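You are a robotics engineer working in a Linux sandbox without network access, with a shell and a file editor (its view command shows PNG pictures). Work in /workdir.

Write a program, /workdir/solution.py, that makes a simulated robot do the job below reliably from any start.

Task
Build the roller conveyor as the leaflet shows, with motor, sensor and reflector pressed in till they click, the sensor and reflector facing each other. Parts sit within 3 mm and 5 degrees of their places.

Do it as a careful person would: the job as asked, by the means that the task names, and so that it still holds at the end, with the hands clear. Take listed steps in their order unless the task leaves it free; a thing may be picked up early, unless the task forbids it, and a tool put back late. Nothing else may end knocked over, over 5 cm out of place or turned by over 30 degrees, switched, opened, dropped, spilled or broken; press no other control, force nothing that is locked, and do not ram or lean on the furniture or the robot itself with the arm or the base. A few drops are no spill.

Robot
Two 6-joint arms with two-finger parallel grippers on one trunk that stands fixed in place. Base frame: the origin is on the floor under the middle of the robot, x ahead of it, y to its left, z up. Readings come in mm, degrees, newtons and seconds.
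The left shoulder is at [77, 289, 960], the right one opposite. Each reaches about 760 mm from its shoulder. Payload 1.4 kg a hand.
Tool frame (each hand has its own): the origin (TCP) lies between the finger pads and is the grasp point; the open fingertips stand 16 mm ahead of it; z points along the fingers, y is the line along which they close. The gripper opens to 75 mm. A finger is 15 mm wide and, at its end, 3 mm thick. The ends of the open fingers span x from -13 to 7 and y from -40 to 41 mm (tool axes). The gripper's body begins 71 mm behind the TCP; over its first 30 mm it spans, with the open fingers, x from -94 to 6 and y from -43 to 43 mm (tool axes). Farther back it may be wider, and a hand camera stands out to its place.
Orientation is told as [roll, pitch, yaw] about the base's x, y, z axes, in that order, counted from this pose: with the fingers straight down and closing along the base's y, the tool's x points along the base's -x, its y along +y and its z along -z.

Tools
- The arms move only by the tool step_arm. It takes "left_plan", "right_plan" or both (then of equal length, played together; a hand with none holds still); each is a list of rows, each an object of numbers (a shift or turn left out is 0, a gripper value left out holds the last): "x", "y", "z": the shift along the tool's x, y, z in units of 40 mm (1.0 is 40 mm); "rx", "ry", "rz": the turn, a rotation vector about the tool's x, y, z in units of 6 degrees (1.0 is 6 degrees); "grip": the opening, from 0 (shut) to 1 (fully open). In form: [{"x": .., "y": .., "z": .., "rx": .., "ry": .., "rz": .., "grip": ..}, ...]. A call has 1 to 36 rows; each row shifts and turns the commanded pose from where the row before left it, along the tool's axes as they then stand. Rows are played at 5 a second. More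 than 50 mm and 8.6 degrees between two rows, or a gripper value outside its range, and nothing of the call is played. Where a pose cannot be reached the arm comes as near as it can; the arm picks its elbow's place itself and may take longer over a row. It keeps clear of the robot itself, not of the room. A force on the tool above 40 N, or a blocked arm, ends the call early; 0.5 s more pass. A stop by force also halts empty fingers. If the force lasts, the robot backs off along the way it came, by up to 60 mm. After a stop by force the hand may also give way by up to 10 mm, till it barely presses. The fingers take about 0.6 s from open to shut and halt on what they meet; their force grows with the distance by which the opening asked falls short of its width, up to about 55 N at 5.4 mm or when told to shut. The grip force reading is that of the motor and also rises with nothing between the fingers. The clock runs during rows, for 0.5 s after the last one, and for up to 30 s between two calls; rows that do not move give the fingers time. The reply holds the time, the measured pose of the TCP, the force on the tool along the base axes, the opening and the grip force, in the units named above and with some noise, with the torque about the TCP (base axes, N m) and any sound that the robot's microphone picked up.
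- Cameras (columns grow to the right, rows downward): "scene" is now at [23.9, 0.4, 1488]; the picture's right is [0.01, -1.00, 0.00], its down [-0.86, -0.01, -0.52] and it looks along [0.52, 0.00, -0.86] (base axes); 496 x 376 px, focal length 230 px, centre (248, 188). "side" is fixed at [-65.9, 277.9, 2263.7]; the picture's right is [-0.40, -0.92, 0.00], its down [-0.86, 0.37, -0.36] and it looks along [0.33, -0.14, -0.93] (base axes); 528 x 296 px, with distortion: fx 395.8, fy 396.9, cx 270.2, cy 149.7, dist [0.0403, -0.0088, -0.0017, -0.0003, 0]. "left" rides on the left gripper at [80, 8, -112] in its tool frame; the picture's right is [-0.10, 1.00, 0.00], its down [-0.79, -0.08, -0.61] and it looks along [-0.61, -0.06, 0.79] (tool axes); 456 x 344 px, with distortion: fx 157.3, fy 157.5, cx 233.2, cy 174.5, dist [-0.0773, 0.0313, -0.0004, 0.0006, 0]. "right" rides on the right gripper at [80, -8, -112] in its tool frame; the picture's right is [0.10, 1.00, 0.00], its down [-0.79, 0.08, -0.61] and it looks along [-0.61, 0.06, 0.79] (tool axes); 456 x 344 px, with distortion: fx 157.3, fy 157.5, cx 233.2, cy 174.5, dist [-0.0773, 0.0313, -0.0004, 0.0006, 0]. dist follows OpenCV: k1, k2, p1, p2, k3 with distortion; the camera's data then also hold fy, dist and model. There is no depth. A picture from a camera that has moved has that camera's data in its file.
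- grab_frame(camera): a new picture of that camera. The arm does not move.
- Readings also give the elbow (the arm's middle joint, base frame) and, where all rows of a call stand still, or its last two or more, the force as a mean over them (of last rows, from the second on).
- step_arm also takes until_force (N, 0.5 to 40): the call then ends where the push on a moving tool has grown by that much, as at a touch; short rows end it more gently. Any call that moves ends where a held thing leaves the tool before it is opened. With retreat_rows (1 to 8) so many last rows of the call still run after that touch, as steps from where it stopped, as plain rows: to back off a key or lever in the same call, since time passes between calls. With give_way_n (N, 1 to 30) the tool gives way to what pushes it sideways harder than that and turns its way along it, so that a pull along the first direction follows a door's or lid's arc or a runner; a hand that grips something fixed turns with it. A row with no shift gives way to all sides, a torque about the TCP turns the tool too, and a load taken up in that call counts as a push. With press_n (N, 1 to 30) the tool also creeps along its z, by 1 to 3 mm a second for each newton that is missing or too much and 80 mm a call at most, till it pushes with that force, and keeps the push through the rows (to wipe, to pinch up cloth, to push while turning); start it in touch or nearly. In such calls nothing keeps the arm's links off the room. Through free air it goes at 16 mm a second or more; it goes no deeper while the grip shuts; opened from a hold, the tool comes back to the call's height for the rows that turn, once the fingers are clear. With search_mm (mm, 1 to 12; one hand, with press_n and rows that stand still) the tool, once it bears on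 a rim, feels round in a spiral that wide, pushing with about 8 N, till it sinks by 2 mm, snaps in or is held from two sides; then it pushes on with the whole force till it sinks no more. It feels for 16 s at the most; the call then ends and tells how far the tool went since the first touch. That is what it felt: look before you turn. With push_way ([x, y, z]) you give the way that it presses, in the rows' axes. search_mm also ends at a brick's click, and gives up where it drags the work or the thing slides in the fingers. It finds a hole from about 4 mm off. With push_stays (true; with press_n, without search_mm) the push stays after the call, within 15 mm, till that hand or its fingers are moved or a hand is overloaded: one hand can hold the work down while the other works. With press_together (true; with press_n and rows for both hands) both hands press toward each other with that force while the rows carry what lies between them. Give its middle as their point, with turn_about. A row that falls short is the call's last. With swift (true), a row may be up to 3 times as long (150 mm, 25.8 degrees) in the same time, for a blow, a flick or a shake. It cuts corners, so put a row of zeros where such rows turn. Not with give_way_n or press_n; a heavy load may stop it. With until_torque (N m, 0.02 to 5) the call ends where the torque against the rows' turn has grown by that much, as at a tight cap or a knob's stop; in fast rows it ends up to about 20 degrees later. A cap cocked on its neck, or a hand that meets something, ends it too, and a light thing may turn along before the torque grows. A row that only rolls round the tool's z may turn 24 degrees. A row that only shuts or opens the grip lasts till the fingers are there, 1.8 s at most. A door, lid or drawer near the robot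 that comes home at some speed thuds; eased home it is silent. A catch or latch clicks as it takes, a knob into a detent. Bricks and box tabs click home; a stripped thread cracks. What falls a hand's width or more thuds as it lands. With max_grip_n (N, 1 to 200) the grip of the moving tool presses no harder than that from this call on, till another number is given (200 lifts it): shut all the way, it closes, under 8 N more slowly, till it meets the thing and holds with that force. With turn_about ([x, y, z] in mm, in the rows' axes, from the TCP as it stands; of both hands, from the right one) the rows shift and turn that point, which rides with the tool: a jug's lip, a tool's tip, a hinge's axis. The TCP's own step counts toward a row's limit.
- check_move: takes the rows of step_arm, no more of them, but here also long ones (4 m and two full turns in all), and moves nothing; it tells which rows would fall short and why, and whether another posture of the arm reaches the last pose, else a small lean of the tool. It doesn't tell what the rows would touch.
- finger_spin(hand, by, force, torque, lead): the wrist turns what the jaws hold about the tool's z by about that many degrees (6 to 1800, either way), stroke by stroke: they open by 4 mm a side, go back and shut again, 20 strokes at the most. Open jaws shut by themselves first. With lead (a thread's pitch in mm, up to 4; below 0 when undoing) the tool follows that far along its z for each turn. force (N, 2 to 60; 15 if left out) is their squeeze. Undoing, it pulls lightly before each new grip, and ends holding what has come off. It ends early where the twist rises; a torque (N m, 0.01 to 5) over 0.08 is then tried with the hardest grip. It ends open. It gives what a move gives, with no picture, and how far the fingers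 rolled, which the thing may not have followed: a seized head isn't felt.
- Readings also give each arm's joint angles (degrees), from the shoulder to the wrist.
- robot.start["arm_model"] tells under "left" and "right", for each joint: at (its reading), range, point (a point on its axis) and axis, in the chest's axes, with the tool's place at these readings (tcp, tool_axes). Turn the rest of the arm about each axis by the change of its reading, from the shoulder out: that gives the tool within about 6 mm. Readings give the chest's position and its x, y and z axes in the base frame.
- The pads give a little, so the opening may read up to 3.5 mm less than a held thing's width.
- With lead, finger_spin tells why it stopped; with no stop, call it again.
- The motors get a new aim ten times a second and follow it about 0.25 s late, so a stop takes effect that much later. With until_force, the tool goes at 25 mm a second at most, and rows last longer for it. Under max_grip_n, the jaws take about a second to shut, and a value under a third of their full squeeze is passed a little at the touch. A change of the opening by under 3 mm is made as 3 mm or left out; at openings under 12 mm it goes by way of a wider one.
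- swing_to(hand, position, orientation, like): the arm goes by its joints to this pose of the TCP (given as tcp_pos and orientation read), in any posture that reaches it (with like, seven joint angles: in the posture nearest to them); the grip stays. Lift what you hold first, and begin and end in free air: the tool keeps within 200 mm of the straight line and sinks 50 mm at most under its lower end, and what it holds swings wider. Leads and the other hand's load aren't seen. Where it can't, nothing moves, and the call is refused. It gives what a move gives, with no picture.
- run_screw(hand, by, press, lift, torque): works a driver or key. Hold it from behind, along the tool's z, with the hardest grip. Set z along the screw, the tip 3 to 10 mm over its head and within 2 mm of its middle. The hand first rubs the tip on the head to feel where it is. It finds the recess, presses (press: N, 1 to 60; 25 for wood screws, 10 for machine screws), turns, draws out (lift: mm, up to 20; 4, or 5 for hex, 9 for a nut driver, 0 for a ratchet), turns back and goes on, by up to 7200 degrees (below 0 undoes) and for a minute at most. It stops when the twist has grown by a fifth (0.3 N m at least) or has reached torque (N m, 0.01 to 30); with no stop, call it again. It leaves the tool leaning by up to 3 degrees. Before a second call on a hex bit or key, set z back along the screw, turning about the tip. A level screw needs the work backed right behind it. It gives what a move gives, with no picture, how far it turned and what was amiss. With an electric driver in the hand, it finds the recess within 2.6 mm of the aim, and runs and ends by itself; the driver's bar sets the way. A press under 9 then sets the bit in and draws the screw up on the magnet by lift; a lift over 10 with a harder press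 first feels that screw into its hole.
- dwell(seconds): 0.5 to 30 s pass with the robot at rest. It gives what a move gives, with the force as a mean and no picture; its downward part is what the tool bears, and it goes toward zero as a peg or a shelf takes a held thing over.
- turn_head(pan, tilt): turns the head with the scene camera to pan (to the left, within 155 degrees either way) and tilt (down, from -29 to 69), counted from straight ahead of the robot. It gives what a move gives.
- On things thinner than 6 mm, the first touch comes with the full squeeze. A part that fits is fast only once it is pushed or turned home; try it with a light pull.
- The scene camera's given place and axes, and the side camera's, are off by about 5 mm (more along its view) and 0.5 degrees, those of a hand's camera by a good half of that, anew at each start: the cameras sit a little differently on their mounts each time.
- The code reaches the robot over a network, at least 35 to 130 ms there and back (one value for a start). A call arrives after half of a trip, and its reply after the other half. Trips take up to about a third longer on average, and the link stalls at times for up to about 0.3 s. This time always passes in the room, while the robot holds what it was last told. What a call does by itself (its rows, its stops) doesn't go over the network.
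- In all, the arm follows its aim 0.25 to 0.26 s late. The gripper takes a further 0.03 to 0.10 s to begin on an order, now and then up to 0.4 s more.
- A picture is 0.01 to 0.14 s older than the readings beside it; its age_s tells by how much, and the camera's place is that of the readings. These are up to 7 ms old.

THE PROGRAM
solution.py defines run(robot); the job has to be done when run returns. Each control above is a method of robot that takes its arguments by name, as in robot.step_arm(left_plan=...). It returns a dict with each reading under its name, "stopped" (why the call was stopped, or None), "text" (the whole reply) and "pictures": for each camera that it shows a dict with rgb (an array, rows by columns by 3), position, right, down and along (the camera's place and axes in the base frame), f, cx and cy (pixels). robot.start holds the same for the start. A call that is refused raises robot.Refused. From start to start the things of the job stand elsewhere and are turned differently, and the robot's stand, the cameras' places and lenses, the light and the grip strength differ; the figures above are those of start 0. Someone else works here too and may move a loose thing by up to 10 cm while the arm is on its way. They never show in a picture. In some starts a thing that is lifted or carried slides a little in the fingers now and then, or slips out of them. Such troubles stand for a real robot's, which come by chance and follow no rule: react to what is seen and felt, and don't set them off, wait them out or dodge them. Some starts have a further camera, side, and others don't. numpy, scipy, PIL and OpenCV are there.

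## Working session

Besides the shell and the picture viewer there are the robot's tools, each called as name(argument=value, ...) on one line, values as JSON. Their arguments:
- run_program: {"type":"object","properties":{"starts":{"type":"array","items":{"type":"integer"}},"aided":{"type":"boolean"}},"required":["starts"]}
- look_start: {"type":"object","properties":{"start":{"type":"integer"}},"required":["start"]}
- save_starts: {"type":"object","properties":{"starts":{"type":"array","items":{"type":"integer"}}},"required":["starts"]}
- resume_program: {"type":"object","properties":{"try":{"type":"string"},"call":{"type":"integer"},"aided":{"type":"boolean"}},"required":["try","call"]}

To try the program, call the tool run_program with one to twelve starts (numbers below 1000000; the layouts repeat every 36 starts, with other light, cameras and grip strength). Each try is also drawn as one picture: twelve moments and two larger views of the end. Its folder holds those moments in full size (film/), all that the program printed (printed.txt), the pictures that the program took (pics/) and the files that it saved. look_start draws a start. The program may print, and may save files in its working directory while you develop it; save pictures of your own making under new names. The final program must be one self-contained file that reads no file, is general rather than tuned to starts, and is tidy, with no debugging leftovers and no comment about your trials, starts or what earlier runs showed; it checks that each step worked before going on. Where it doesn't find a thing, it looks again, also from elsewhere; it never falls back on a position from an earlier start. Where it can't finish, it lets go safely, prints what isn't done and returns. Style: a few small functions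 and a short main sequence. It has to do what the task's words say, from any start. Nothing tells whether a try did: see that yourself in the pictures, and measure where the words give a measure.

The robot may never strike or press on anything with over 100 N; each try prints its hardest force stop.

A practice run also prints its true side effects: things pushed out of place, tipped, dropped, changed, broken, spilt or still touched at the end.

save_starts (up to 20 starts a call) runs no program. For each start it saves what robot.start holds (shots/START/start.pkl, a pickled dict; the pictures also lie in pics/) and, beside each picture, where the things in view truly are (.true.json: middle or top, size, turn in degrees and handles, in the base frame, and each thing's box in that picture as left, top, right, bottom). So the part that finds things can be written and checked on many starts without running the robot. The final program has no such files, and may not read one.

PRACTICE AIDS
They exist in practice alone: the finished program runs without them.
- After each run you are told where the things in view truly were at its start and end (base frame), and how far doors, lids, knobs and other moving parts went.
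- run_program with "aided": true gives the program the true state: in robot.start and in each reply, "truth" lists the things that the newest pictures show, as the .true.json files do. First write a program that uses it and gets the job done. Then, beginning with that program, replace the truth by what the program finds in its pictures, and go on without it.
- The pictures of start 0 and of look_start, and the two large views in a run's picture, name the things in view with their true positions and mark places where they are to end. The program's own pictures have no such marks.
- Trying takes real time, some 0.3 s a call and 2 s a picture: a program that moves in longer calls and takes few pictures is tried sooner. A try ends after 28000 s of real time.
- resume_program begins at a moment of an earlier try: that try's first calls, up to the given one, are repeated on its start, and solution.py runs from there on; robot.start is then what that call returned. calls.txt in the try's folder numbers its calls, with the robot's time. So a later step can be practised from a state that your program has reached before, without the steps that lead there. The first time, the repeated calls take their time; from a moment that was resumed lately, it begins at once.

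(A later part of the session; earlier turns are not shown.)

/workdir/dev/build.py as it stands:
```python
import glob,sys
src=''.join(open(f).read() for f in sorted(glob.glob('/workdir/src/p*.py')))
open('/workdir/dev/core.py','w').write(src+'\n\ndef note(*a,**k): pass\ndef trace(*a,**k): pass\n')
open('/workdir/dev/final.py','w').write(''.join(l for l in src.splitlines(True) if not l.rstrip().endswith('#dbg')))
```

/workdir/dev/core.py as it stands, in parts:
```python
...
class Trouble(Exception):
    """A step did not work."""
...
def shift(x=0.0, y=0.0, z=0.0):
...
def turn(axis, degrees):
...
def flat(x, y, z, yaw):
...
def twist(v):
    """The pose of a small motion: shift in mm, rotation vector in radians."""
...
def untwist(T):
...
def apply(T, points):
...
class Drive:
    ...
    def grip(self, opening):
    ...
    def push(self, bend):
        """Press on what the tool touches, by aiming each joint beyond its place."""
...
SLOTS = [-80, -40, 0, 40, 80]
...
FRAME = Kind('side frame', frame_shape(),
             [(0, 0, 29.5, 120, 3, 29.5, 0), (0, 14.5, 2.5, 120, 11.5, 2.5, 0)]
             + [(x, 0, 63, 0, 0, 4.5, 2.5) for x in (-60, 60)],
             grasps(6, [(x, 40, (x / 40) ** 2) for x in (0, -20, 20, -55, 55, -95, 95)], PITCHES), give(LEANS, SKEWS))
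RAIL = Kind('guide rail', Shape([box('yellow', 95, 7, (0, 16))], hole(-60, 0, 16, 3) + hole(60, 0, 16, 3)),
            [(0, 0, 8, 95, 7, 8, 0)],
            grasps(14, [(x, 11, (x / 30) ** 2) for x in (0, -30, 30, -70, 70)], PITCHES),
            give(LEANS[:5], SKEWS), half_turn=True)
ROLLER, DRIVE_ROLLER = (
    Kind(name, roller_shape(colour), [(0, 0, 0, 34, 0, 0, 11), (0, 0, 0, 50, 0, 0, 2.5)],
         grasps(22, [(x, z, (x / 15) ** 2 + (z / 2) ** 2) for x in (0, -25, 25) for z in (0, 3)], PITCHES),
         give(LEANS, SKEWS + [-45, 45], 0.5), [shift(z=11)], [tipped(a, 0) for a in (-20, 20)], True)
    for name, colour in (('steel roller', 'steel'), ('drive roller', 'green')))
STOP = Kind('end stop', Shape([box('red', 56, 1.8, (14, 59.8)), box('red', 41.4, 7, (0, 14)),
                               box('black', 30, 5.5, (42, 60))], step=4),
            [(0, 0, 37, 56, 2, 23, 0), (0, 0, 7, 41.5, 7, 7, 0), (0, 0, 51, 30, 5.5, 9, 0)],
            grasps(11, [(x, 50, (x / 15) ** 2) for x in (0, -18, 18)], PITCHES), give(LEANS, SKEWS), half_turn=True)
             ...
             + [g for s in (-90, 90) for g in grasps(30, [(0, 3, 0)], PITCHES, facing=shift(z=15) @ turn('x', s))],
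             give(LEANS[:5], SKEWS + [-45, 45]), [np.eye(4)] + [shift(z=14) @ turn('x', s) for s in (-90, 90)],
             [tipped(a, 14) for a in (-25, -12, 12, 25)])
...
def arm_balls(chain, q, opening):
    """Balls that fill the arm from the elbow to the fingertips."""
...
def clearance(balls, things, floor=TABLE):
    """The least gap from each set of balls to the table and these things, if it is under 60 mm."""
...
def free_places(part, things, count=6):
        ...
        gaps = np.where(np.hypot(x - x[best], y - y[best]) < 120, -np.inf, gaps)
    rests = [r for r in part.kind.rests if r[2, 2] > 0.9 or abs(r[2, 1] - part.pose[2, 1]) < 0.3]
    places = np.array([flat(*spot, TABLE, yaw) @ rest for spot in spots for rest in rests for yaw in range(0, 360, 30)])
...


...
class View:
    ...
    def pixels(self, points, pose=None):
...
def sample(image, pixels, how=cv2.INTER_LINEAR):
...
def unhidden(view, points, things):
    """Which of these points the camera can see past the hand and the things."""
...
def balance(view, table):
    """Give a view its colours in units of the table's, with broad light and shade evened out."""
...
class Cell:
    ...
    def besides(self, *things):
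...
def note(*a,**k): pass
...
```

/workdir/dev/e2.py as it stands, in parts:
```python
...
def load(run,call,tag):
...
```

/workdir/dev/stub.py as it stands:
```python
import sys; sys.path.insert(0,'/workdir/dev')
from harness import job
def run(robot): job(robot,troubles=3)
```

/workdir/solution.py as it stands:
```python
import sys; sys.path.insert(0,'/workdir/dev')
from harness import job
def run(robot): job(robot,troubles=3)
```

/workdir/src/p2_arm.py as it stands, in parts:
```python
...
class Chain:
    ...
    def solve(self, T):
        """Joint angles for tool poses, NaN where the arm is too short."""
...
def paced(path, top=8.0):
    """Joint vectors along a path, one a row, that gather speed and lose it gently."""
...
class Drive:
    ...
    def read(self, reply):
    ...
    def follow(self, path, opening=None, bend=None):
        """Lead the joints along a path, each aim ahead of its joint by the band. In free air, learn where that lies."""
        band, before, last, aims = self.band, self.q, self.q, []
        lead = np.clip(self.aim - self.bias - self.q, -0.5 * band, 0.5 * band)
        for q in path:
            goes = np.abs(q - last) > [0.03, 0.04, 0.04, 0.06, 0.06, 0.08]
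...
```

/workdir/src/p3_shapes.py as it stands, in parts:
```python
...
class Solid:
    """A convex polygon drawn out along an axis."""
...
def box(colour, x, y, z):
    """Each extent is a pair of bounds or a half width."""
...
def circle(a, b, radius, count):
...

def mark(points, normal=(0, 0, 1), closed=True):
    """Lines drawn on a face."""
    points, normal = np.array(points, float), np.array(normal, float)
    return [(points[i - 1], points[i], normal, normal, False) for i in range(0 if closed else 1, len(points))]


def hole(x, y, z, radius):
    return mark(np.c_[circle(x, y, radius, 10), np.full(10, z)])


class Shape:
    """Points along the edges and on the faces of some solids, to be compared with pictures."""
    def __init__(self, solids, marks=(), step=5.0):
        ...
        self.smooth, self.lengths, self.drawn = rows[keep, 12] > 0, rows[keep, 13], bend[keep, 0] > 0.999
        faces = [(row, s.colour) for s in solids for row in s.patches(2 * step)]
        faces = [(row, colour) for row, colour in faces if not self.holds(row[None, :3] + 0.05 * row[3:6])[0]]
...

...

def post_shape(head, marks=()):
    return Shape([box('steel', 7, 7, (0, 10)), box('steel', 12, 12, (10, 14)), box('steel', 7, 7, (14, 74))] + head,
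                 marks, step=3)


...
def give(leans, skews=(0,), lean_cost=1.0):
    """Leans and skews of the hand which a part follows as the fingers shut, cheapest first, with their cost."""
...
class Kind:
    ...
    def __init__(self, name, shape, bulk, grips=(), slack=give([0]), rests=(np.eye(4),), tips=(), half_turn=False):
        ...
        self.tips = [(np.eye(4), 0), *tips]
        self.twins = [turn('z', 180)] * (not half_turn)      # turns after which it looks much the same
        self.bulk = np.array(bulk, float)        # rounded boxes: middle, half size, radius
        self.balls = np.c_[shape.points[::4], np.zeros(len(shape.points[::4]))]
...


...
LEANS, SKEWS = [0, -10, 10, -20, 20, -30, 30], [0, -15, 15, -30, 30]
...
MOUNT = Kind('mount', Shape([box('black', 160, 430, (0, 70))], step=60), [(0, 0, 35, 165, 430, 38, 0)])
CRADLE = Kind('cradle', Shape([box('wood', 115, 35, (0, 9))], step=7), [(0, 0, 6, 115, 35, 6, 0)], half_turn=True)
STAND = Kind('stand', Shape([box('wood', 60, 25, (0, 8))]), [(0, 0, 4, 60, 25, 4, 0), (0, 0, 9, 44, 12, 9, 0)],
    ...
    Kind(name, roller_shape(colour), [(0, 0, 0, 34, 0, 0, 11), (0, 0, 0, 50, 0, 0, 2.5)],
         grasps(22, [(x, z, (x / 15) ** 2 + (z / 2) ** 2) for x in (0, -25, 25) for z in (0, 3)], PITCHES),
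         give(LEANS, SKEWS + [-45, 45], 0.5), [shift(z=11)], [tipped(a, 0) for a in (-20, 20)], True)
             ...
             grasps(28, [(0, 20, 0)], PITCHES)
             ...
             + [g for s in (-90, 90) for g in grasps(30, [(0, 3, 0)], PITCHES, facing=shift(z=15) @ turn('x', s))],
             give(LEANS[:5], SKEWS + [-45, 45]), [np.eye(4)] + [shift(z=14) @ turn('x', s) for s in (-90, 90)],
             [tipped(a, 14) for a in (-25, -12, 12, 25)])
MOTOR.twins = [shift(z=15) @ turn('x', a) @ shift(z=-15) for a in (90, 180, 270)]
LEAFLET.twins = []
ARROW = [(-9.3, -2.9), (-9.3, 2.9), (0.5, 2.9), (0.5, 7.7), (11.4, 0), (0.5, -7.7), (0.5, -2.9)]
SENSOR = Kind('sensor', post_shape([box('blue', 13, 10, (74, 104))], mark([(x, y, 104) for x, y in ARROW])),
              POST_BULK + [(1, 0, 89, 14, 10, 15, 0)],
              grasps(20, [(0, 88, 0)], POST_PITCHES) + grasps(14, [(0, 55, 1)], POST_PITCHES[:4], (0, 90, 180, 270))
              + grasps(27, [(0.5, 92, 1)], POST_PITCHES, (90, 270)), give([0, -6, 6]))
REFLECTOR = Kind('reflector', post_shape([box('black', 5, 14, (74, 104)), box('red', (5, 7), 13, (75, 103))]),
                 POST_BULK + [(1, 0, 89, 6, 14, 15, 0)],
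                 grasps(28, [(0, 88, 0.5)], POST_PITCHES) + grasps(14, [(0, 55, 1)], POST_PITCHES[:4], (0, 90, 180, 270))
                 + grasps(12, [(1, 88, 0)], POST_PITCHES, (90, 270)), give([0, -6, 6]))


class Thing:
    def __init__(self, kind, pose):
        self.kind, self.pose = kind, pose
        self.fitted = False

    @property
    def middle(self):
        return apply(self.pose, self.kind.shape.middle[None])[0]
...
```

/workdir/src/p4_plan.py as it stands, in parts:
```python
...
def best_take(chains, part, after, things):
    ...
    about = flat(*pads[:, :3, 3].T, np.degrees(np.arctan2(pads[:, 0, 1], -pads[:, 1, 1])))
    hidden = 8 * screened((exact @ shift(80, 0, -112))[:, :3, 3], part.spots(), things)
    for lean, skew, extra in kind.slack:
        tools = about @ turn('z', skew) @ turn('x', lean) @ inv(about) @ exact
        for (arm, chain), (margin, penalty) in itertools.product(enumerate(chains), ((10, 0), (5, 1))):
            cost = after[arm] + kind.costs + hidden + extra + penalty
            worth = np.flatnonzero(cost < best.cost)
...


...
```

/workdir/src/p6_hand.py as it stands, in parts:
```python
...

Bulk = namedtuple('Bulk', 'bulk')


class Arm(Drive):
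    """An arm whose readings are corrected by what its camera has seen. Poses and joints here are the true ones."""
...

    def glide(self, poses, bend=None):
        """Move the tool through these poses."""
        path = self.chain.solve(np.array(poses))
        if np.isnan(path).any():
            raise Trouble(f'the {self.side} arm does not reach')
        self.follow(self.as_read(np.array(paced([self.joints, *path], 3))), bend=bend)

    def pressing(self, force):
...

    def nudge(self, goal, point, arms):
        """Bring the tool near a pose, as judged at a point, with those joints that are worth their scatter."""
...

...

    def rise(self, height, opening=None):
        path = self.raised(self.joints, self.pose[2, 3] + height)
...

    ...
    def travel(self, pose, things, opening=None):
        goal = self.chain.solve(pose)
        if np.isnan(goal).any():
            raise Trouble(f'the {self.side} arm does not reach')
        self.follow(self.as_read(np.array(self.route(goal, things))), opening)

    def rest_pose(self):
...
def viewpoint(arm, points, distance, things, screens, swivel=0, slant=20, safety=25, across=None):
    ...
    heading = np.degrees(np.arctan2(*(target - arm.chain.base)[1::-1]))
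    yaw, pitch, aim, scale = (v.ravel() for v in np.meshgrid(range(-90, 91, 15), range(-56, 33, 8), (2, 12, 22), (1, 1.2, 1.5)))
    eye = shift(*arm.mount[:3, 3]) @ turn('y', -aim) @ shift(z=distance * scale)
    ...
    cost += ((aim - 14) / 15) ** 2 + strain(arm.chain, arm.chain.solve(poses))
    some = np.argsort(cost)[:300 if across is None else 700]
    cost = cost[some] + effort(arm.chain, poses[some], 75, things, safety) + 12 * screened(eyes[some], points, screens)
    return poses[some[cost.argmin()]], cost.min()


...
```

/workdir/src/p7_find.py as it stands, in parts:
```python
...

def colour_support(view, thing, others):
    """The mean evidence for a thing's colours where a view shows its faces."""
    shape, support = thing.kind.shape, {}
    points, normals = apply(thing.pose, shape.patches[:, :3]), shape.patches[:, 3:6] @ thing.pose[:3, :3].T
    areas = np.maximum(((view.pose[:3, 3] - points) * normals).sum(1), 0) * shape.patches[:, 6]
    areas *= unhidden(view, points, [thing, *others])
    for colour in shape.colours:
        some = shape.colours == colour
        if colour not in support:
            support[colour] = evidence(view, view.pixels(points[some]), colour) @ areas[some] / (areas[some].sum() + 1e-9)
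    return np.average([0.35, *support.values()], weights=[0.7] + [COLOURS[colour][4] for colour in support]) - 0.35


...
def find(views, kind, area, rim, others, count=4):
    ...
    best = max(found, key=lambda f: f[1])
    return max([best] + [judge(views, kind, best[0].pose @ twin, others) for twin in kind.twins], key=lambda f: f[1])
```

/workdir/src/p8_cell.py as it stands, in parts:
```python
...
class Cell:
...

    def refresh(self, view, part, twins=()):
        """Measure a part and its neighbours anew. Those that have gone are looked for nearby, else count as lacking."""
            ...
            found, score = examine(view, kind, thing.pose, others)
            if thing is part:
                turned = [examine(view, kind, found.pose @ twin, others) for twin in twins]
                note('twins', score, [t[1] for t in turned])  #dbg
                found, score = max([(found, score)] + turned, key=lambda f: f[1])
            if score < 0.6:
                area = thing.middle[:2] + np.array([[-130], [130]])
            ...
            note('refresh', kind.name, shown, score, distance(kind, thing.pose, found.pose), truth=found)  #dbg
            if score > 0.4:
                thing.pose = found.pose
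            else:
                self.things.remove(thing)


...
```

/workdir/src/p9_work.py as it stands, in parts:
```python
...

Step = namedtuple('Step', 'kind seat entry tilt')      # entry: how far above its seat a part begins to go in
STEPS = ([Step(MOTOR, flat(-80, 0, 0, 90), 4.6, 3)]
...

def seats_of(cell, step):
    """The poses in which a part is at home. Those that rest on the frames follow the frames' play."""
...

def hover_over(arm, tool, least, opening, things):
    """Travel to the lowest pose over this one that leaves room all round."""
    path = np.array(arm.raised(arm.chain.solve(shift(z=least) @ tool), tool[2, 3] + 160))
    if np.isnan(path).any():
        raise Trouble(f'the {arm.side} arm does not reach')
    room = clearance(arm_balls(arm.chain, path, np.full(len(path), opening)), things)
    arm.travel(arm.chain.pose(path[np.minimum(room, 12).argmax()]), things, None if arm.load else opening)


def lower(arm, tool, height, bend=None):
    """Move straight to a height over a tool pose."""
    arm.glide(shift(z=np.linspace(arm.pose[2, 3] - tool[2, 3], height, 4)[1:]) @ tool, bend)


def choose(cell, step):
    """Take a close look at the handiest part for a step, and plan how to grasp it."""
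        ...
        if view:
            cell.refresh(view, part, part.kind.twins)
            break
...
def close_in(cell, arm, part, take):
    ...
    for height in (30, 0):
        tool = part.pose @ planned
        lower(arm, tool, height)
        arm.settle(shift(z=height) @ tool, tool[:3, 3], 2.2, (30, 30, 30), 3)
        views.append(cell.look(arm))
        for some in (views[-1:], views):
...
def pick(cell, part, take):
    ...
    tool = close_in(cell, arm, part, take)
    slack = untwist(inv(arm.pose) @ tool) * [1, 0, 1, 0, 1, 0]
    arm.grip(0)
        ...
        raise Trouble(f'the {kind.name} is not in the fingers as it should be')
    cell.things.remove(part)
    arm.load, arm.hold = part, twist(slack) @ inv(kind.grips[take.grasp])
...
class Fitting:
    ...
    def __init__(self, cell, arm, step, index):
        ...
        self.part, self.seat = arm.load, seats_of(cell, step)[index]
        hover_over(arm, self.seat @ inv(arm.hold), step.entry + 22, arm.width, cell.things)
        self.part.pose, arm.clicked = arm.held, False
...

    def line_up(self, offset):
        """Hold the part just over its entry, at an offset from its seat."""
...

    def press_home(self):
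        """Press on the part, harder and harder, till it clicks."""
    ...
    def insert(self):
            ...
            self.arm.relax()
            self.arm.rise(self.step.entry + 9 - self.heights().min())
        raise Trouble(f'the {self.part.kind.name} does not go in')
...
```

View /workdir/view/a.png

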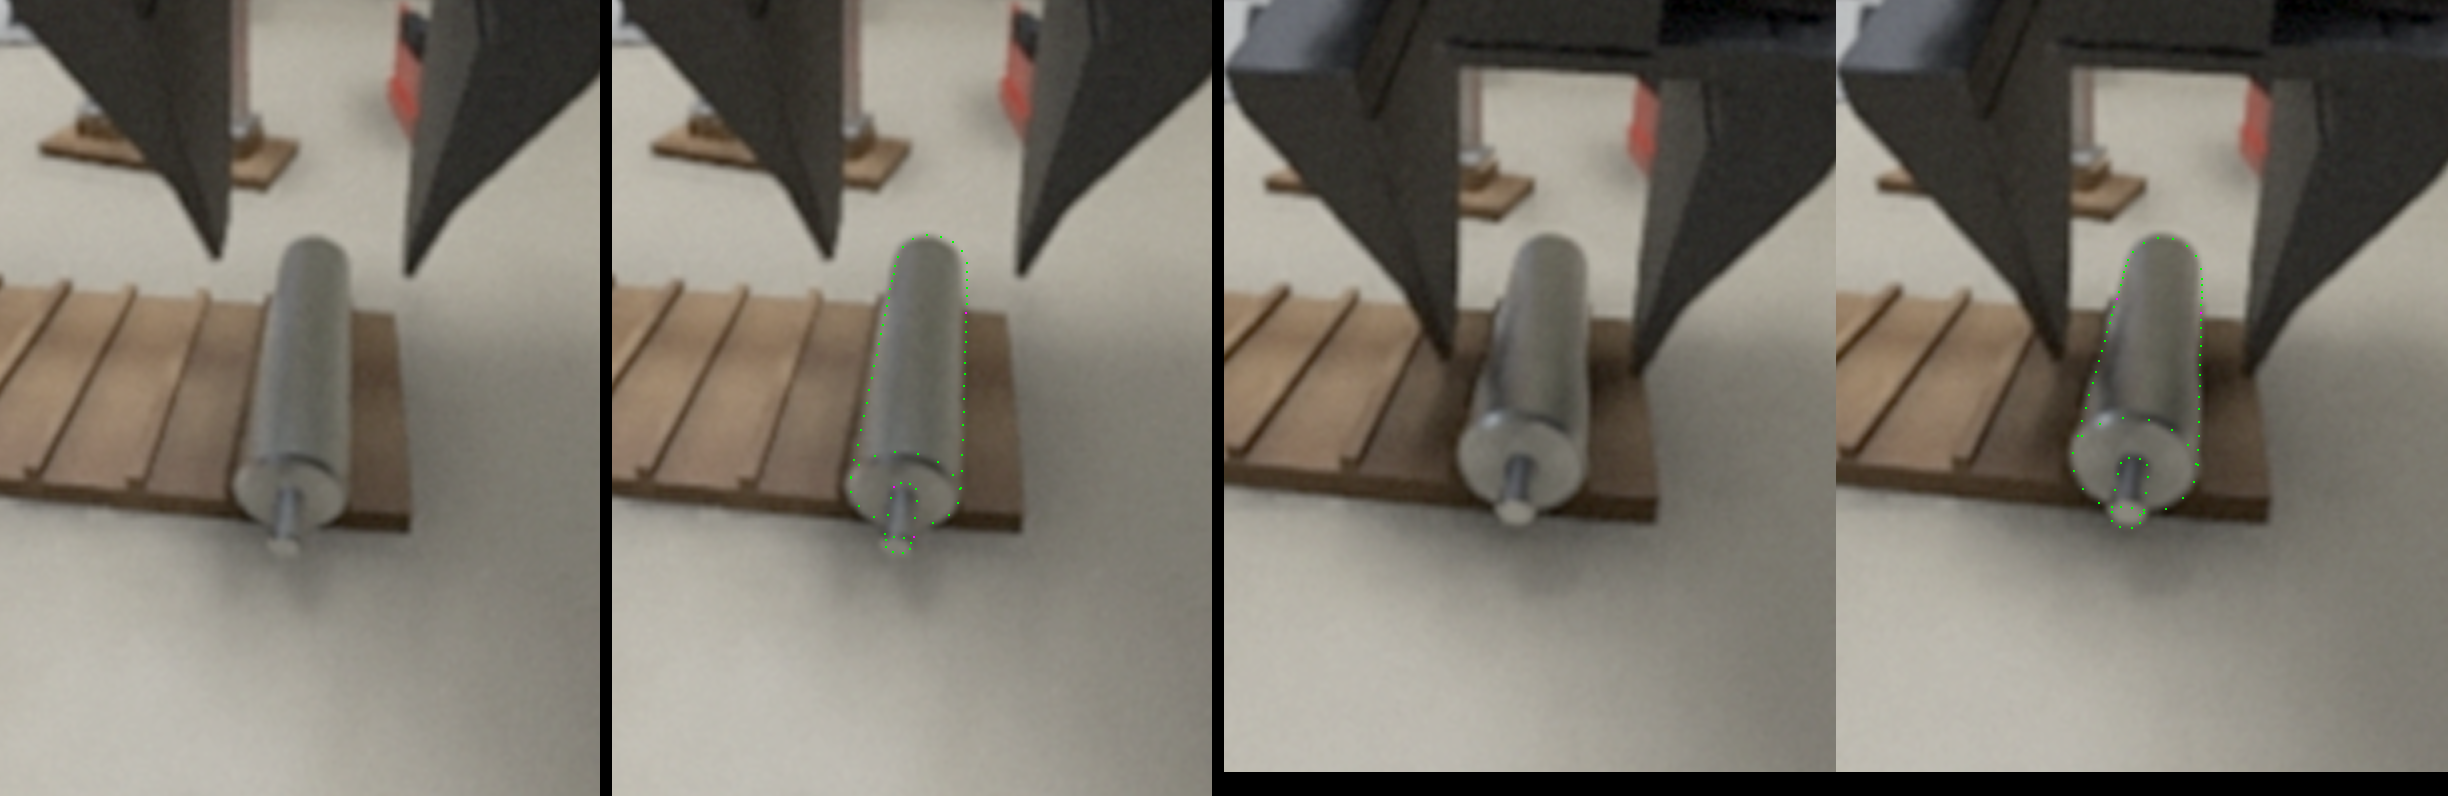

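```bash
cd /workdir
python - <<'E'
import re
def sub(f,a,b,n=1):
    s=open(f).read(); assert s.count(a)>=1,(f,a); open(f,'w').write(s.replace(a,b) if n==0 else s.replace(a,b,n))
f='src/p2_arm.py'
sub(f,"""        band, before, last, aims = self.band, self.q, self.q, []
        lead = np.clip(self.aim - self.bias - self.q, -0.5 * band, 0.5 * band)
""","""        band, before, last, lead, aims = self.band, self.q, self.q, np.zeros(6), []
""")
f='src/p3_shapes.py'
sub(f,"for row in s.patches(2 * step)]","for row in s.patches(step if step < 4 else 2 * step)]")
sub(f,"""def post_shape(head, marks=()):
    return Shape([box('steel', 7, 7, (0, 10)), box('steel', 12, 12, (10, 14)), box('steel', 7, 7, (14, 74))] + head,
                 marks, step=3)""","""def post_shape(*head):
    return Shape([box('steel', 7, 7, (0, 10)), box('steel', 12, 12, (10, 14)), box('steel', 7, 7, (14, 74)), *head], step=3)""")
sub(f,"""        self.twins = [turn('z', 180)] * (not half_turn)      # turns after which it looks much the same
""","""        self.twins = [np.eye(4)] + [turn('z', 180)] * (not half_turn)      # turns after which it looks much the same
        self.marking = ()                        # the light and the dark colour that tell these apart
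""")
sub(f,"MOTOR.twins = [shift(z=15) @ turn('x', a) @ shift(z=-15) for a in (90, 180, 270)]\nLEAFLET.twins = []\nARROW = [(-9.3, -2.9), (-9.3, 2.9), (0.5, 2.9), (0.5, 7.7), (11.4, 0), (0.5, -7.7), (0.5, -2.9)]\n","")
sub(f,"post_shape([box('blue', 13, 10, (74, 104))], mark([(x, y, 104) for x, y in ARROW])),","""post_shape(box('blue', 13, 10, (74, 104)), box('paper', (-9.3, 0.5), 2.9, (104, 104.2)),
                                   Solid('paper', [(0.5, -7.7), (11.4, 0), (0.5, 7.7)], 104, 104.2)),""")
sub(f,"post_shape([box('black', 5, 14, (74, 104)), box('red', (5, 7), 13, (75, 103))]),","post_shape(box('black', 5, 14, (74, 104)), box('red', (5, 7), 13, (75, 103))),")
sub(f,"""(90, 270)), give([0, -6, 6]))


class Thing:""","""(90, 270)), give([0, -6, 6]))
LEAFLET.twins, MOTOR.twins = [np.eye(4)], [shift(z=15) @ turn('x', a) @ shift(z=-15) for a in (0, 90, 180, 270)]
MOTOR.marking, SENSOR.marking, REFLECTOR.marking = ('steel', 'black'), ('paper', 'blue'), ('red', 'black')


class Thing:""")
sub(f,"        self.fitted = False\n","""        self.fitted = False
        self.votes = 0.0         # for each of its twins, from close views
        self.failed = []         # grasps that did not work on it
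""")
sub(f,"give(LEANS[:5], SKEWS + [-45, 45]), [np.eye(4)]","give(LEANS[:5], SKEWS), [np.eye(4)]")
sub(f,"[(0, 0, 6, 115, 35, 6, 0)], half_turn","[(0, 0, 6, 115, 35, 6.5, 0)], half_turn")
sub(f,"(x / 15) ** 2 + (z / 2) ** 2) for x in (0, -25, 25) for z in (0, 3)]","(x / 15) ** 2 + (z / 3) ** 2) for x in (0, -25, 25) for z in (0, 2.5, 4.5)]")
sub(f,"""def mark(points, normal=(0, 0, 1), closed=True):
    \"\"\"Lines drawn on a face.\"\"\"
    points, normal = np.array(points, float), np.array(normal, float)
    return [(points[i - 1], points[i], normal, normal, False) for i in range(0 if closed else 1, len(points))]


def hole(x, y, z, radius):
    return mark(np.c_[circle(x, y, radius, 10), np.full(10, z)])
""","""def hole(x, y, z, radius):
    \"\"\"The edges round a hole in a level face.\"\"\"
    points, up = np.c_[circle(x, y, radius, 10), np.full(10, z)], np.array([0, 0, 1.0])
    return [(points[i - 1], points[i], up, up, False) for i in range(10)]
""")
f='src/p4_plan.py'
sub(f,"""    hidden = 8 * screened((exact @ shift(80, 0, -112))[:, :3, 3], part.spots(), things)
""","""    drawbacks = kind.costs + 8 * screened((exact @ shift(80, 0, -112))[:, :3, 3], part.spots(), things)
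    np.add.at(drawbacks, part.failed, 3)
""")
sub(f,"after[arm] + kind.costs + hidden + extra","after[arm] + drawbacks + extra")
f='src/p7_find.py'
sub(f,'''def colour_support(view, thing, others):
    """The mean evidence for a thing's colours where a view shows its faces."""
    shape, support = thing.kind.shape, {}
    points, normals = apply(thing.pose, shape.patches[:, :3]), shape.patches[:, 3:6] @ thing.pose[:3, :3].T
    areas = np.maximum(((view.pose[:3, 3] - points) * normals).sum(1), 0) * shape.patches[:, 6]
    areas *= unhidden(view, points, [thing, *others])
    for colour in shape.colours:
        some = shape.colours == colour
        if colour not in support:
            support[colour] = evidence(view, view.pixels(points[some]), colour) @ areas[some] / (areas[some].sum() + 1e-9)
    return np.average([0.35, *support.values()], weights=[0.7] + [COLOURS[colour][4] for colour in support]) - 0.35
''','''def shown_patches(view, thing, others):
    """The pixels of the patches on a thing's faces, and how large each one shows."""
    patches = thing.kind.shape.patches
    points, normals = apply(thing.pose, patches[:, :3]), patches[:, 3:6] @ thing.pose[:3, :3].T
    areas = np.maximum(((view.pose[:3, 3] - points) * normals).sum(1), 0) * patches[:, 6]
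    return view.pixels(points), areas * unhidden(view, points, [thing, *others]) + 1e-9


def colour_support(view, thing, others):
    """The mean evidence for a thing's colours where a view shows its faces."""
    (pixels, areas), colours = shown_patches(view, thing, others), thing.kind.shape.colours
    support = {c: evidence(view, pixels[colours == c], c) @ areas[colours == c] / (areas[colours == c].sum() + 1)
               for c in np.unique(colours)}
    return np.average([0.35, *support.values()], weights=[0.7] + [COLOURS[colour][4] for colour in support]) - 0.35


def marking_support(view, thing, others):
    """How the red light from a thing's faces correlates with its marking."""
    if not thing.kind.marking:
        return 0
    (pixels, areas), colours = shown_patches(view, thing, others), thing.kind.shape.colours
    spread = np.cov(colours == thing.kind.marking[0], np.log(sample(view.light, pixels)[:, 0] + 2),
                    aweights=areas * np.isin(colours, thing.kind.marking))
    return spread[0, 1] / np.sqrt((spread[0, 0] + 0.002) * (spread[1, 1] + 0.05))
''')
sub(f,"for twin in kind.twins], key=lambda f: f[1])","""for twin in kind.twins[1:]], key=lambda f: f[1])


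def orient(view, part, others):
    \"\"\"Tell which way round a part lies, by this view and the earlier ones. Return whether that has changed.\"\"\"
    twins = [examine(view, part.kind, part.pose @ twin, others) for twin in part.kind.twins]
    votes = part.votes + np.array([score + marking_support(view, thing, others) for thing, score in twins])
    note('twins', [t[1] for t in twins], [marking_support(view, t[0], others) for t in twins], list(votes))  #dbg
    best = votes.argmax()
    part.pose, part.votes = twins[best][0].pose if best else part.pose, np.roll(votes, -best)
    return best > 0
""")
f='src/p8_cell.py'
sub(f,"def refresh(self, view, part, twins=()):","def refresh(self, view, part):")
sub(f,"""            if thing is part:
                turned = [examine(view, kind, found.pose @ twin, others) for twin in twins]
                note('twins', score, [t[1] for t in turned])  #dbg
                found, score = max([(found, score)] + turned, key=lambda f: f[1])
""","")
sub(f,"""            if score > 0.4:
                thing.pose = found.pose
            else:
                self.things.remove(thing)
""","""            if distance(kind, thing.pose, found.pose) > 20:
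                thing.votes = 0.0
            thing.pose = found.pose
            if score < 0.4:
                self.things.remove(thing)
            elif thing is part:
                orient(view, part, others)
""")
f='src/p6_hand.py'
s=open(f).read()
a=s.index('    def nudge('); b=s.index('    def rise(')
s=s[:a]+'''    def settle(self, goal, point, within, arms=(60, 60, 80), tries=5, way=(0, 0, 1)):
        """Nudge the tool towards a pose, as judged at a point, with those joints that are worth their scatter.

        Turns count with the arms as levers; a miss along the way on which the tool will come down counts little."""
        scale = np.diag([1, 1, 0.5 if way[2] == 1 else 0.2, *arms])
        scale[:2, 2] = -np.divide(way[:2], way[2])
        for _ in range(tries):
            levers, miss = scale @ self.chain.levers(self.joints, point).T * np.pi / 180, scale @ self.miss(goal, point)
            if norm(miss) < within:
                break
            options = []
            for used in np.array(list(itertools.product((0, 1), repeat=6))[1:]):
                step = np.linalg.lstsq(levers * used, miss, rcond=None)[0]
                options.append((norm(levers @ step - miss) ** 2 + norm(levers * used * SCATTER) ** 2, step))
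            self.follow(paced([self.q, self.q + min(options, key=lambda option: option[0])[1]], 3))
            note('nudge', miss[:3], miss[3:], list(min(options, key=lambda option: option[0])[1]))  #dbg

    def poise(self, goal, point, arms):
        """Hold the tool just over a pose, so that the shoulder alone will swing it there."""
        joints = self.chain.solve(goal)
        way = self.chain.levers(joints, point)[1, :3]
        over = self.chain.pose(joints + SHOULDER * np.degrees(6 / way[2]))
        if gap(self.pose, over)[0] > 10:
            self.glide([over])
        self.settle(over, point, 0.75, arms, 8, way)
        note('aimed', self.miss(over, point), way / way[2])  #dbg

    def dip(self, depth, point):
        """Lower a point on the tool by the shoulder alone. The other joints stay stuck, so the way is exact."""
        angle = np.degrees(-depth / self.chain.levers(self.joints, point)[1, 2])
        self.follow(np.linspace(self.q, self.q + SHOULDER * angle, 5)[1:], bend=0)

    def over(self, tool, height):
        """The pose at a height over a tool pose, drawn in if need be."""
        return self.chain.pose(self.raised(self.chain.solve(tool), tool[2, 3] + height)[-1]) if height > 0 else shift(z=height) @ tool

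'''+s[b:]
s=s.replace("Bulk = namedtuple('Bulk', 'bulk')\n","""Bulk = namedtuple('Bulk', 'bulk')
SHOULDER = np.eye(6)[1]
SCATTER = np.array([0.04, 0.15, 0.18, 0.14, 0.08, 0.08])     # degrees by which a joint misses a small move
""")
s=s.replace("""    some = np.argsort(cost)[:300 if across is None else 700]
    cost = cost[some] + effort(arm.chain, poses[some], 75, things, safety) + 12 * screened(eyes[some], points, screens)
    return poses[some[cost.argmin()]], cost.min()
""","""    best = np.inf, 0
    for some in np.split(np.argsort(cost), range(200, len(cost), 200)):
        if cost[some[0]] < best[0]:
            total = cost[some] + effort(arm.chain, poses[some], 75, things, safety) + 12 * screened(eyes[some], points, screens)
            best = min(best, (total.min(), some[total.argmin()]))
    return poses[best[1]], best[0]
""").replace("(1, 1.2, 1.5)))","(1, 1.2, 1.5, 1.9)))")
open(f,'w').write(s)
E
grep -n "nudge\|settle" src/*.py
```

```text
src/p6_hand.py:98:    def settle(self, goal, point, within, arms=(60, 60, 80), tries=5, way=(0, 0, 1)):
src/p6_hand.py:113:            note('nudge', miss[:3], miss[3:], list(min(options, key=lambda option: option[0])[1]))  #dbg
src/p6_hand.py:122:        self.settle(over, point, 0.75, arms, 8, way)
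src/p9_work.py:71:        arm.settle(shift(z=height) @ tool, tool[:3, 3], 2.2, (30, 30, 30), 3)
src/p9_work.py:80:    arm.settle(tool, tool[:3, 3], 2.2, (30, 30, 30), 3)
src/p9_work.py:126:    arm.settle(shift(z=5) @ tool, tool[:3, 3], 2, (60, 60, 80))
src/p9_work.py:206:        arm.settle(goal, arm.held[:3, 3], 1.2, (30, 30, max(25, 0.65 * self.part.kind.shape.corners[:, 0].max())), 3)
```

```bash
cd /workdir; python - <<'E'
def sub(f,a,b,n=1):
    s=open(f).read(); assert s.count(a)>=1,(f,a); open(f,'w').write(s.replace(a,b) if n==0 else s.replace(a,b,n))
def between(f,a,b,new):
    s=open(f).read(); i=s.index(a); j=s.index(b,i); open(f,'w').write(s[:i]+new+s[j:])
f='src/p9_work.py'
between(f,"Step = namedtuple","def seats_of",'''Step = namedtuple('Step', 'kind seat entries tilt')      # entries: the heights over its seat at which a part may catch
STEPS = ([Step(MOTOR, flat(-80, 0, 0, 90), [4.6], 3)]
         + [Step(FRAME, flat(0, y, 0, yaw), [12.6], 0) for y, yaw in ((46, 0), (-46, 180))]
         + [Step(ROLLER if x > -80 else DRIVE_ROLLER, flat(x, 0, 45.2, 90), [24.6, 15], 0) for x in SLOTS]
         + [Step(RAIL, flat(0, y, 58.8, 0), [11], 0) for y in (46, -46)]
         + [Step(STOP, flat(106, 0, 28.7, 90), [30, 15], 0),
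            Step(SENSOR, flat(40, -88, 0, 90), [12.2], 7), Step(REFLECTOR, flat(40, 88, 0, -90), [12.2], 7)])


''')
between(f,"def hover_over","def choose",'''def hover_over(arm, tool, least, opening, things):
    """Travel to the lowest pose over this one that leaves room all round."""
    poses = np.array([arm.over(tool, height) for height in np.linspace(least, 160, 5)])
    room = clearance(arm_balls(arm.chain, arm.joints_for(poses), np.full(5, opening)), things)
    arm.travel(poses[np.minimum(room, 12).argmax()], things, None if arm.load else opening)


def lower(arm, tool, height, bend=None):
    """Move straight to a height over a tool pose."""
    arm.glide([arm.over(tool, h) for h in np.linspace(arm.pose[2, 3] - tool[2, 3], height, 4)[1:]], bend)


''')
sub(f,"cell.refresh(view, part, part.kind.twins)","cell.refresh(view, part)")
sub(f,"arm.settle(shift(z=height) @ tool, tool[:3, 3], 2.2, (30, 30, 30), 3)","arm.settle(arm.over(tool, height), tool[:3, 3], 2.2, (20, 20, 20), 3)")
sub(f,"""    tool = part.pose @ planned
    arm.settle(tool, tool[:3, 3], 2.2, (30, 30, 30), 3)
    return tool
""","""    if orient(views[-1], part, cell.besides(part)):
        raise Trouble(f'the {part.kind.name} lies another way round')
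    tool = part.pose @ planned
    arm.settle(tool, tool[:3, 3], 2, (20, 20, 20), 3)
    return tool
""")
between(f,"    slack = untwist(inv(arm.pose)","    cell.things.remove(part)",'''    for _ in range(2):
        slack = untwist(inv(arm.pose) @ tool) * [1, 0, 1, 0, 1, 0]
        arm.grip(0)
        note('gripped', arm.width, kind.widths[take.grasp], arm.miss(tool, tool[:3, 3]))  #dbg
        if -5 < arm.width - kind.widths[take.grasp] < 2:
            break
        arm.grip(take.opening)
        arm.settle(shift(z=3) @ arm.pose, tool[:3, 3], 0.8, (20, 20, 20), 3)
    else:
        part.failed.append(take.grasp)
        raise Trouble(f'the {kind.name} is not in the fingers as it should be')
    part.failed = []
''')
sub(f,"arm.settle(shift(z=5) @ tool, tool[:3, 3], 2, (60, 60, 80))","arm.settle(shift(z=5) @ tool, tool[:3, 3], 2, (40, 40, 50))")
sub(f,"step.entry + 22, arm.width","step.entries[0] + 22, arm.width")
between(f,"    def line_up(","    def press_home",'''    def dip(self, offset, entry, depth):
        """Line the part up over an entry, at an offset from its seat, and lower it. Return whether it has passed."""
        arm = self.arm
        self.sight()
        if self.heights().mean() > entry + 15:
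            self.lower(offset, entry + 8)
            self.sight()
        goal = shift(z=entry) @ self.seat @ offset
        arm.poise(goal @ inv(arm.hold), goal[:3, 3], (15, 15, max(20, 0.6 * self.part.kind.shape.corners[:, 0].max())))
        for _ in range(2):
            if self.heights().mean() > entry - 2:
                arm.dip(self.heights().mean() - entry + depth, goal[:3, 3])
                note('dipped', entry, self.offset())  #dbg
        return self.heights().mean() < entry - 2

    def drop_in(self, attempt):
        """Lower the part straight into its seat, on later attempts a little aside."""
        offset = shift(*np.array([np.cos(2.4 * attempt), np.sin(2.4 * attempt)]) * 0.7 * np.sqrt(max(attempt - 1, 0)))
        if not all(self.heights().mean() < entry - 2 or self.dip(offset, entry, 5) for entry in self.step.entries):
            return False
        self.lower(np.eye(4), -3, 0)
        self.arm.push(self.arm.pressing((0, 0, -2.5)))
        self.sight()
        note('seated', self.heights().min(), self.heights().max())  #dbg
        return self.heights().mean() < 2.5 and self.heights().max() < 5

    def slide_in(self, attempt):
        """Set the part's foot down with a corner in its socket, slide it into that corner, stand it up and press."""
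        arm, step, entry, corners = self.arm, self.step, self.step.entries[0], np.array([45, 135, 225, 315])
        offsets = turn('z', corners) @ shift(-step.tilt / 3.5) @ turn('y', step.tilt) @ turn('z', -corners)
        ways = (self.seat @ turn('z', corners))[:, :3, 0]
        cost = effort(arm.chain, shift(z=entry) @ self.seat @ offsets @ inv(arm.hold), arm.width, self.cell.things, 0)
        cost -= ways @ (self.seat[:3, 3] - arm.chain.base) / 125
        best = np.argsort(cost)[attempt // 2 % max(1, min(np.isfinite(cost).sum(), 2))]
        note('corner', cost, best)  #dbg
        if not self.dip(offsets[best], entry, 2.5):
            arm.push(arm.pressing(2.2 * ways[best] - [0, 0, 2]))
            note('slid', self.offset())  #dbg
        if norm((arm.held - self.seat)[:2, 3]) > 7:
            return False
        upright = untwist(inv(arm.held) @ shift(*arm.held[:3, 3] - self.seat[:3, 3]) @ self.seat)
        arm.glide([arm.held @ twist(share * upright) @ inv(arm.hold) for share in (0.33, 0.67, 1)],
                  arm.pressing(ways[best] - [0, 0, 3]))
        note('upright', self.offset())  #dbg
        if entry > 8:
            arm.push(arm.pressing(0.5 * ways[best] - [0, 0, 4]))
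        self.sight()
        note('sunk', self.heights().min(), self.heights().max())  #dbg
        return self.heights().mean() < 0.75 * entry and norm((arm.held - self.seat)[:2, 3]) < 3 and self.press_home()

''')
sub(f,"self.arm.rise(self.step.entry + 9 - self.heights().min())","self.arm.rise(self.step.entries[0] + 9 - self.heights().min())")
f='src/p6_hand.py'
sub(f,'''    def glide(self, poses, bend=None):
        """Move the tool through these poses."""
        path = self.chain.solve(np.array(poses))
        if np.isnan(path).any():
            raise Trouble(f'the {self.side} arm does not reach')
        self.follow(self.as_read(np.array(paced([self.joints, *path], 3))), bend=bend)
''','''    def joints_for(self, poses):
        joints = self.chain.solve(np.array(poses))
        if np.isnan(joints).any():
            raise Trouble(f'the {self.side} arm does not reach')
        return joints

    def glide(self, poses, bend=None):
        """Move the tool through these poses."""
        self.follow(self.as_read(np.array(paced([self.joints, *self.joints_for(poses)], 3))), bend=bend)
''')
sub(f,"""        goal = self.chain.solve(pose)
        if np.isnan(goal).any():
            raise Trouble(f'the {self.side} arm does not reach')
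        self.follow(self.as_read(np.array(self.route(goal, things))), opening)
""","""        self.follow(self.as_read(np.array(self.route(self.joints_for(pose), things))), opening)
""")
sub(f,"joints = self.chain.solve(goal)\n        way","joints = self.joints_for(goal)\n        way")
sub(f,"self.raised(self.chain.solve(tool), tool[2, 3] + height)","self.raised(self.joints_for(tool), tool[2, 3] + height)")
E
cd dev; python build.py; cat > o1.py <<'E'
# twin votes on dumped close views
import sys,glob
from e2 import *
for run in sys.argv[1:]:
    for f in sorted(glob.glob(f'/workdir/runs/{run}/dump/*_close.pkl')):
        c=int(f.split('/')[-1][:4]); v,things,truth=load(run,c,'close'); p=things[0]
        if len(p.kind.twins)<2: continue
        balance(v,np.median(v.rgb[v.mask>0],0)); p.votes=0.
        core.note=lambda *a,**k:print(run,c,p.kind.name,*map(fmt,a))
        orient(v,p,[])
E
python o1.py 021_start0 021_start24 021_start14 019_start0
```

```text
021_start0 59 motor twins [0.70 0.60 1.00 1.00] [0.28 -0.08 0.76 0.76] [0.98 0.52 1.76 1.76]
021_start0 61 motor twins [0.11 0.22 0.65 0.65] [0.21 -0.18 0.79 0.79] [0.32 0.03 1.44 1.44]
021_start24 53 motor twins [0.95 0.51 0.52 0.52] [0.88 0.64 0.64 0.64] [1.83 1.15 1.16 1.16]
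021_start24 57 motor twins [0.68 0.50 0.45 0.50] [0.85 0.53 0.52 0.53] [1.53 1.03 0.97 1.03]
021_start24 89 side frame twins [0.67 0.51] [0 0] [0.67 0.51]
021_start24 91 side frame twins [0.60 0.38] [0 0] [0.60 0.38]
021_start24 184 side frame twins [0.73 0.30] [0 0] [0.73 0.30]
021_start24 189 side frame twins [0.67 0.30] [0 0] [0.67 0.30]
021_start14 67 motor twins [1.01 0.43 0.53 1.01] [0.74 0.23 -0.07 0.74] [1.75 0.66 0.45 1.75]
021_start14 72 motor twins [0.64 0.21 0.46 0.64] [0.00 -0.08 -0.25 0.00] [0.64 0.13 0.21 0.64]
021_start14 88 motor twins [0.80 0.25 0.13 0.68] [0.59 0.05 -0.16 0.60] [1.39 0.30 -0.03 1.28]
021_start14 90 motor twins [0.82 0.23 0.43 0.81] [0.22 -0.07 -0.20 0.21] [1.03 0.16 0.24 1.03]
019_start0 54 motor twins [-0.55 -0.66 -0.64 -0.60] [-0.08 -0.15 -0.19 -0.11] [-0.62 -0.81 -0.84 -0.70]
019_start0 61 motor twins [0.85 0.00 0.27 0.85] [0.74 0.26 0.22 0.74] [1.59 0.26 0.50 1.58]
019_start0 64 motor twins [0.69 -0.02 0.01 0.69] [0.62 0.36 0.18 0.63] [1.31 0.33 0.19 1.31]
019_start0 66 motor twins [-0.20 -0.07 -0.29 -0.25] [0.28 0.29 0.23 0.30] [0.08 0.22 -0.06 0.05]
019_start0 84 motor twins [0.92 0.76 0.60 0.54] [0.93 0.69 0.35 0.60] [1.85 1.45 0.95 1.14]
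019_start0 87 motor twins [0.87 0.61 0.56 0.56] [0.94 0.69 0.32 0.32] [1.80 1.30 0.88 0.88]
019_start0 89 motor twins [0.75 0.48 0.40 0.76] [0.95 0.69 0.30 0.95] [1.70 1.17 0.70 1.71]
019_start0 108 motor twins [0.89 0.72 0.72 0.65] [0.91 0.62 0.63 0.68] [1.79 1.34 1.34 1.33]
019_start0 110 motor twins [0.88 0.71 0.71 0.70] [0.74 0.20 0.20 0.55] [1.62 0.92 0.92 1.25]
019_start0 112 motor twins [0.90 0.71 0.72 0.69] [0.59 -0.14 -0.14 0.69] [1.50 0.58 0.59 1.38]
019_start0 135 side frame twins [0.77 0.60] [0 0] [0.77 0.60]
019_start0 138 side frame twins [0.73 0.50] [0 0] [0.73 0.50]
019_start0 140 side frame twins [0.66 0.36] [0 0] [0.66 0.36]
019_start0 165 side frame twins [0.57 0.22] [0 0] [0.57 0.22]
019_start0 170 side frame twins [0.57 0.33] [0 0] [0.57 0.33]
019_start0 173 side frame twins [0.27 0.12] [0 0] [0.27 0.12]
```

```bash
cd /workdir; cat > dev/ed.py <<'E'
import os; os.chdir('/workdir/src')
import glob
def F(n): return glob.glob(f'p{n}_*.py')[0]
def sub(n,a,b,all=False):
    f=F(n); s=open(f).read(); assert a in s,(f,a); open(f,'w').write(s.replace(a,b) if all else s.replace(a,b,1))
def between(n,a,b,new):
    f=F(n); s=open(f).read(); i=s.index(a); j=s.index(b,i) if b else len(s); open(f,'w').write(s[:i]+new+s[j:])
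E
cd dev; python - <<'E'
from ed import *
sub(3,"[np.eye(4)] + [shift(z=14) @ turn('x', s) for s in (-90, 90)],","[np.eye(4), shift(z=31.7) @ turn('y', -5.1) @ turn('x', 180)]\n             + [shift(z=14) @ turn('x', s) for s in (-90, 90)],")
sub(4,"abs(r[2, 1] - part.pose[2, 1]) < 0.3]","norm(r[2, :3] - part.pose[2, :3]) < 0.5]")
E
python build.py; python -c "
from core import *
print(apply(MOTOR.rests[1],MOTOR.shape.corners)[:,2].round(1)[:8], apply(MOTOR.rests[1],MOTOR.shape.corners)[:,2].min())"; python o1.py 021_start0 021_start14 019_start0 | grep motor | cut -c1-130
```

```text
[29.9 33.5 33.5 29.9  0.   3.6  3.6  0. ] -0.06784030390150875
021_start0 59 motor twins [0.70 0.60 0.45 1.00] [0.28 -0.08 -0.35 0.76] [0.98 0.52 0.10 1.76]
021_start0 61 motor twins [0.11 0.22 0.17 0.65] [0.21 -0.18 -0.39 0.79] [0.32 0.03 -0.22 1.44]
021_start14 67 motor twins [1.01 0.43 0.53 0.34] [0.74 0.23 -0.07 -0.30] [1.75 0.66 0.45 0.03]
021_start14 72 motor twins [0.64 0.21 0.46 0.19] [0.00 -0.08 -0.25 -0.23] [0.64 0.13 0.21 -0.04]
021_start14 88 motor twins [0.80 0.25 0.13 0.27] [0.59 0.05 -0.16 -0.32] [1.39 0.30 -0.03 -0.05]
021_start14 90 motor twins [0.82 0.23 0.43 0.15] [0.22 -0.07 -0.20 -0.27] [1.03 0.16 0.24 -0.13]
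019_start0 54 motor twins [-0.55 -0.66 -0.64 -0.57] [-0.08 -0.15 -0.19 -0.09] [-0.62 -0.81 -0.84 -0.66]
019_start0 61 motor twins [0.85 0.00 0.27 0.21] [0.74 0.26 0.22 -0.03] [1.59 0.26 0.50 0.18]
019_start0 64 motor twins [0.69 -0.02 0.01 0.02] [0.62 0.36 0.18 -0.05] [1.31 0.33 0.19 -0.03]
019_start0 66 motor twins [-0.20 -0.07 -0.29 -0.14] [0.28 0.29 0.23 -0.11] [0.08 0.22 -0.06 -0.24]
019_start0 84 motor twins [0.92 0.76 0.60 0.59] [0.93 0.69 0.35 0.00] [1.85 1.45 0.95 0.59]
019_start0 87 motor twins [0.87 0.61 0.56 0.53] [0.94 0.69 0.32 0.00] [1.80 1.30 0.88 0.53]
019_start0 89 motor twins [0.75 0.48 0.40 0.55] [0.95 0.69 0.30 0.00] [1.70 1.17 0.70 0.55]
019_start0 108 motor twins [0.89 0.72 0.62 0.65] [0.91 0.62 0.02 0.68] [1.79 1.34 0.63 1.33]
019_start0 110 motor twins [0.88 0.71 0.58 0.70] [0.74 0.20 0.25 0.55] [1.62 0.92 0.83 1.25]
019_start0 112 motor twins [0.90 0.71 0.64 0.69] [0.59 -0.14 0.37 0.69] [1.50 0.58 1.01 1.38]
```

```bash
cd /workdir; sed -i 's/troubles=3/troubles=5/' solution.py dev/stub.py; cat > dev/sm.py <<'E'
# one-line-per-step summary of runs
import sys,glob,re,os
for d in sorted(sum((glob.glob(f'/workdir/runs/{a}*') for a in sys.argv[1:]),[])):
    if not os.path.exists(d+'/notes.txt'): continue
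    print('==',os.path.basename(d)); out=[]; cur=None
    for l in open(d+'/notes.txt'):
        p=l.split(); k=p[2]
        if k=='STEP': cur=dict(n=p[3],name=p[-1],call=p[0],t=p[1],ev=[],a=0,g=0); out.append(cur)
        elif cur is None:
            if k in('EVENT','TROUBLE'): print('  ',l.strip()[:120])
        elif k=='aimed': cur['a']+=1
        elif k=='gripped': cur['g']+=1
        elif k=='TROUBLE': cur['ev'].append(f'@{p[0]} '+' '.join(p[3:]).replace('the ',''))
        elif k=='EVENT': cur['ev'].append(f'@{p[0]} '+('snap' if 'snap' in l else ' '.join(p[4:])[:50]))
        elif k=='check' and p[3]!='True': cur['ev'].append(f'@{p[0]} check false')
        elif k=='watch' and p[3]=='inf': cur['ev'].append('nowatch')
    print('  '+' | '.join(f"{c['n']}:{c['name'][:4]}@{c['call']} g{c['g']}a{c['a']}"+(' ['+'; '.join(c['ev'])+']' if c['ev'] else '') for c in out), 'end', p[0],p[1])
E
```

```text
(no output)
```

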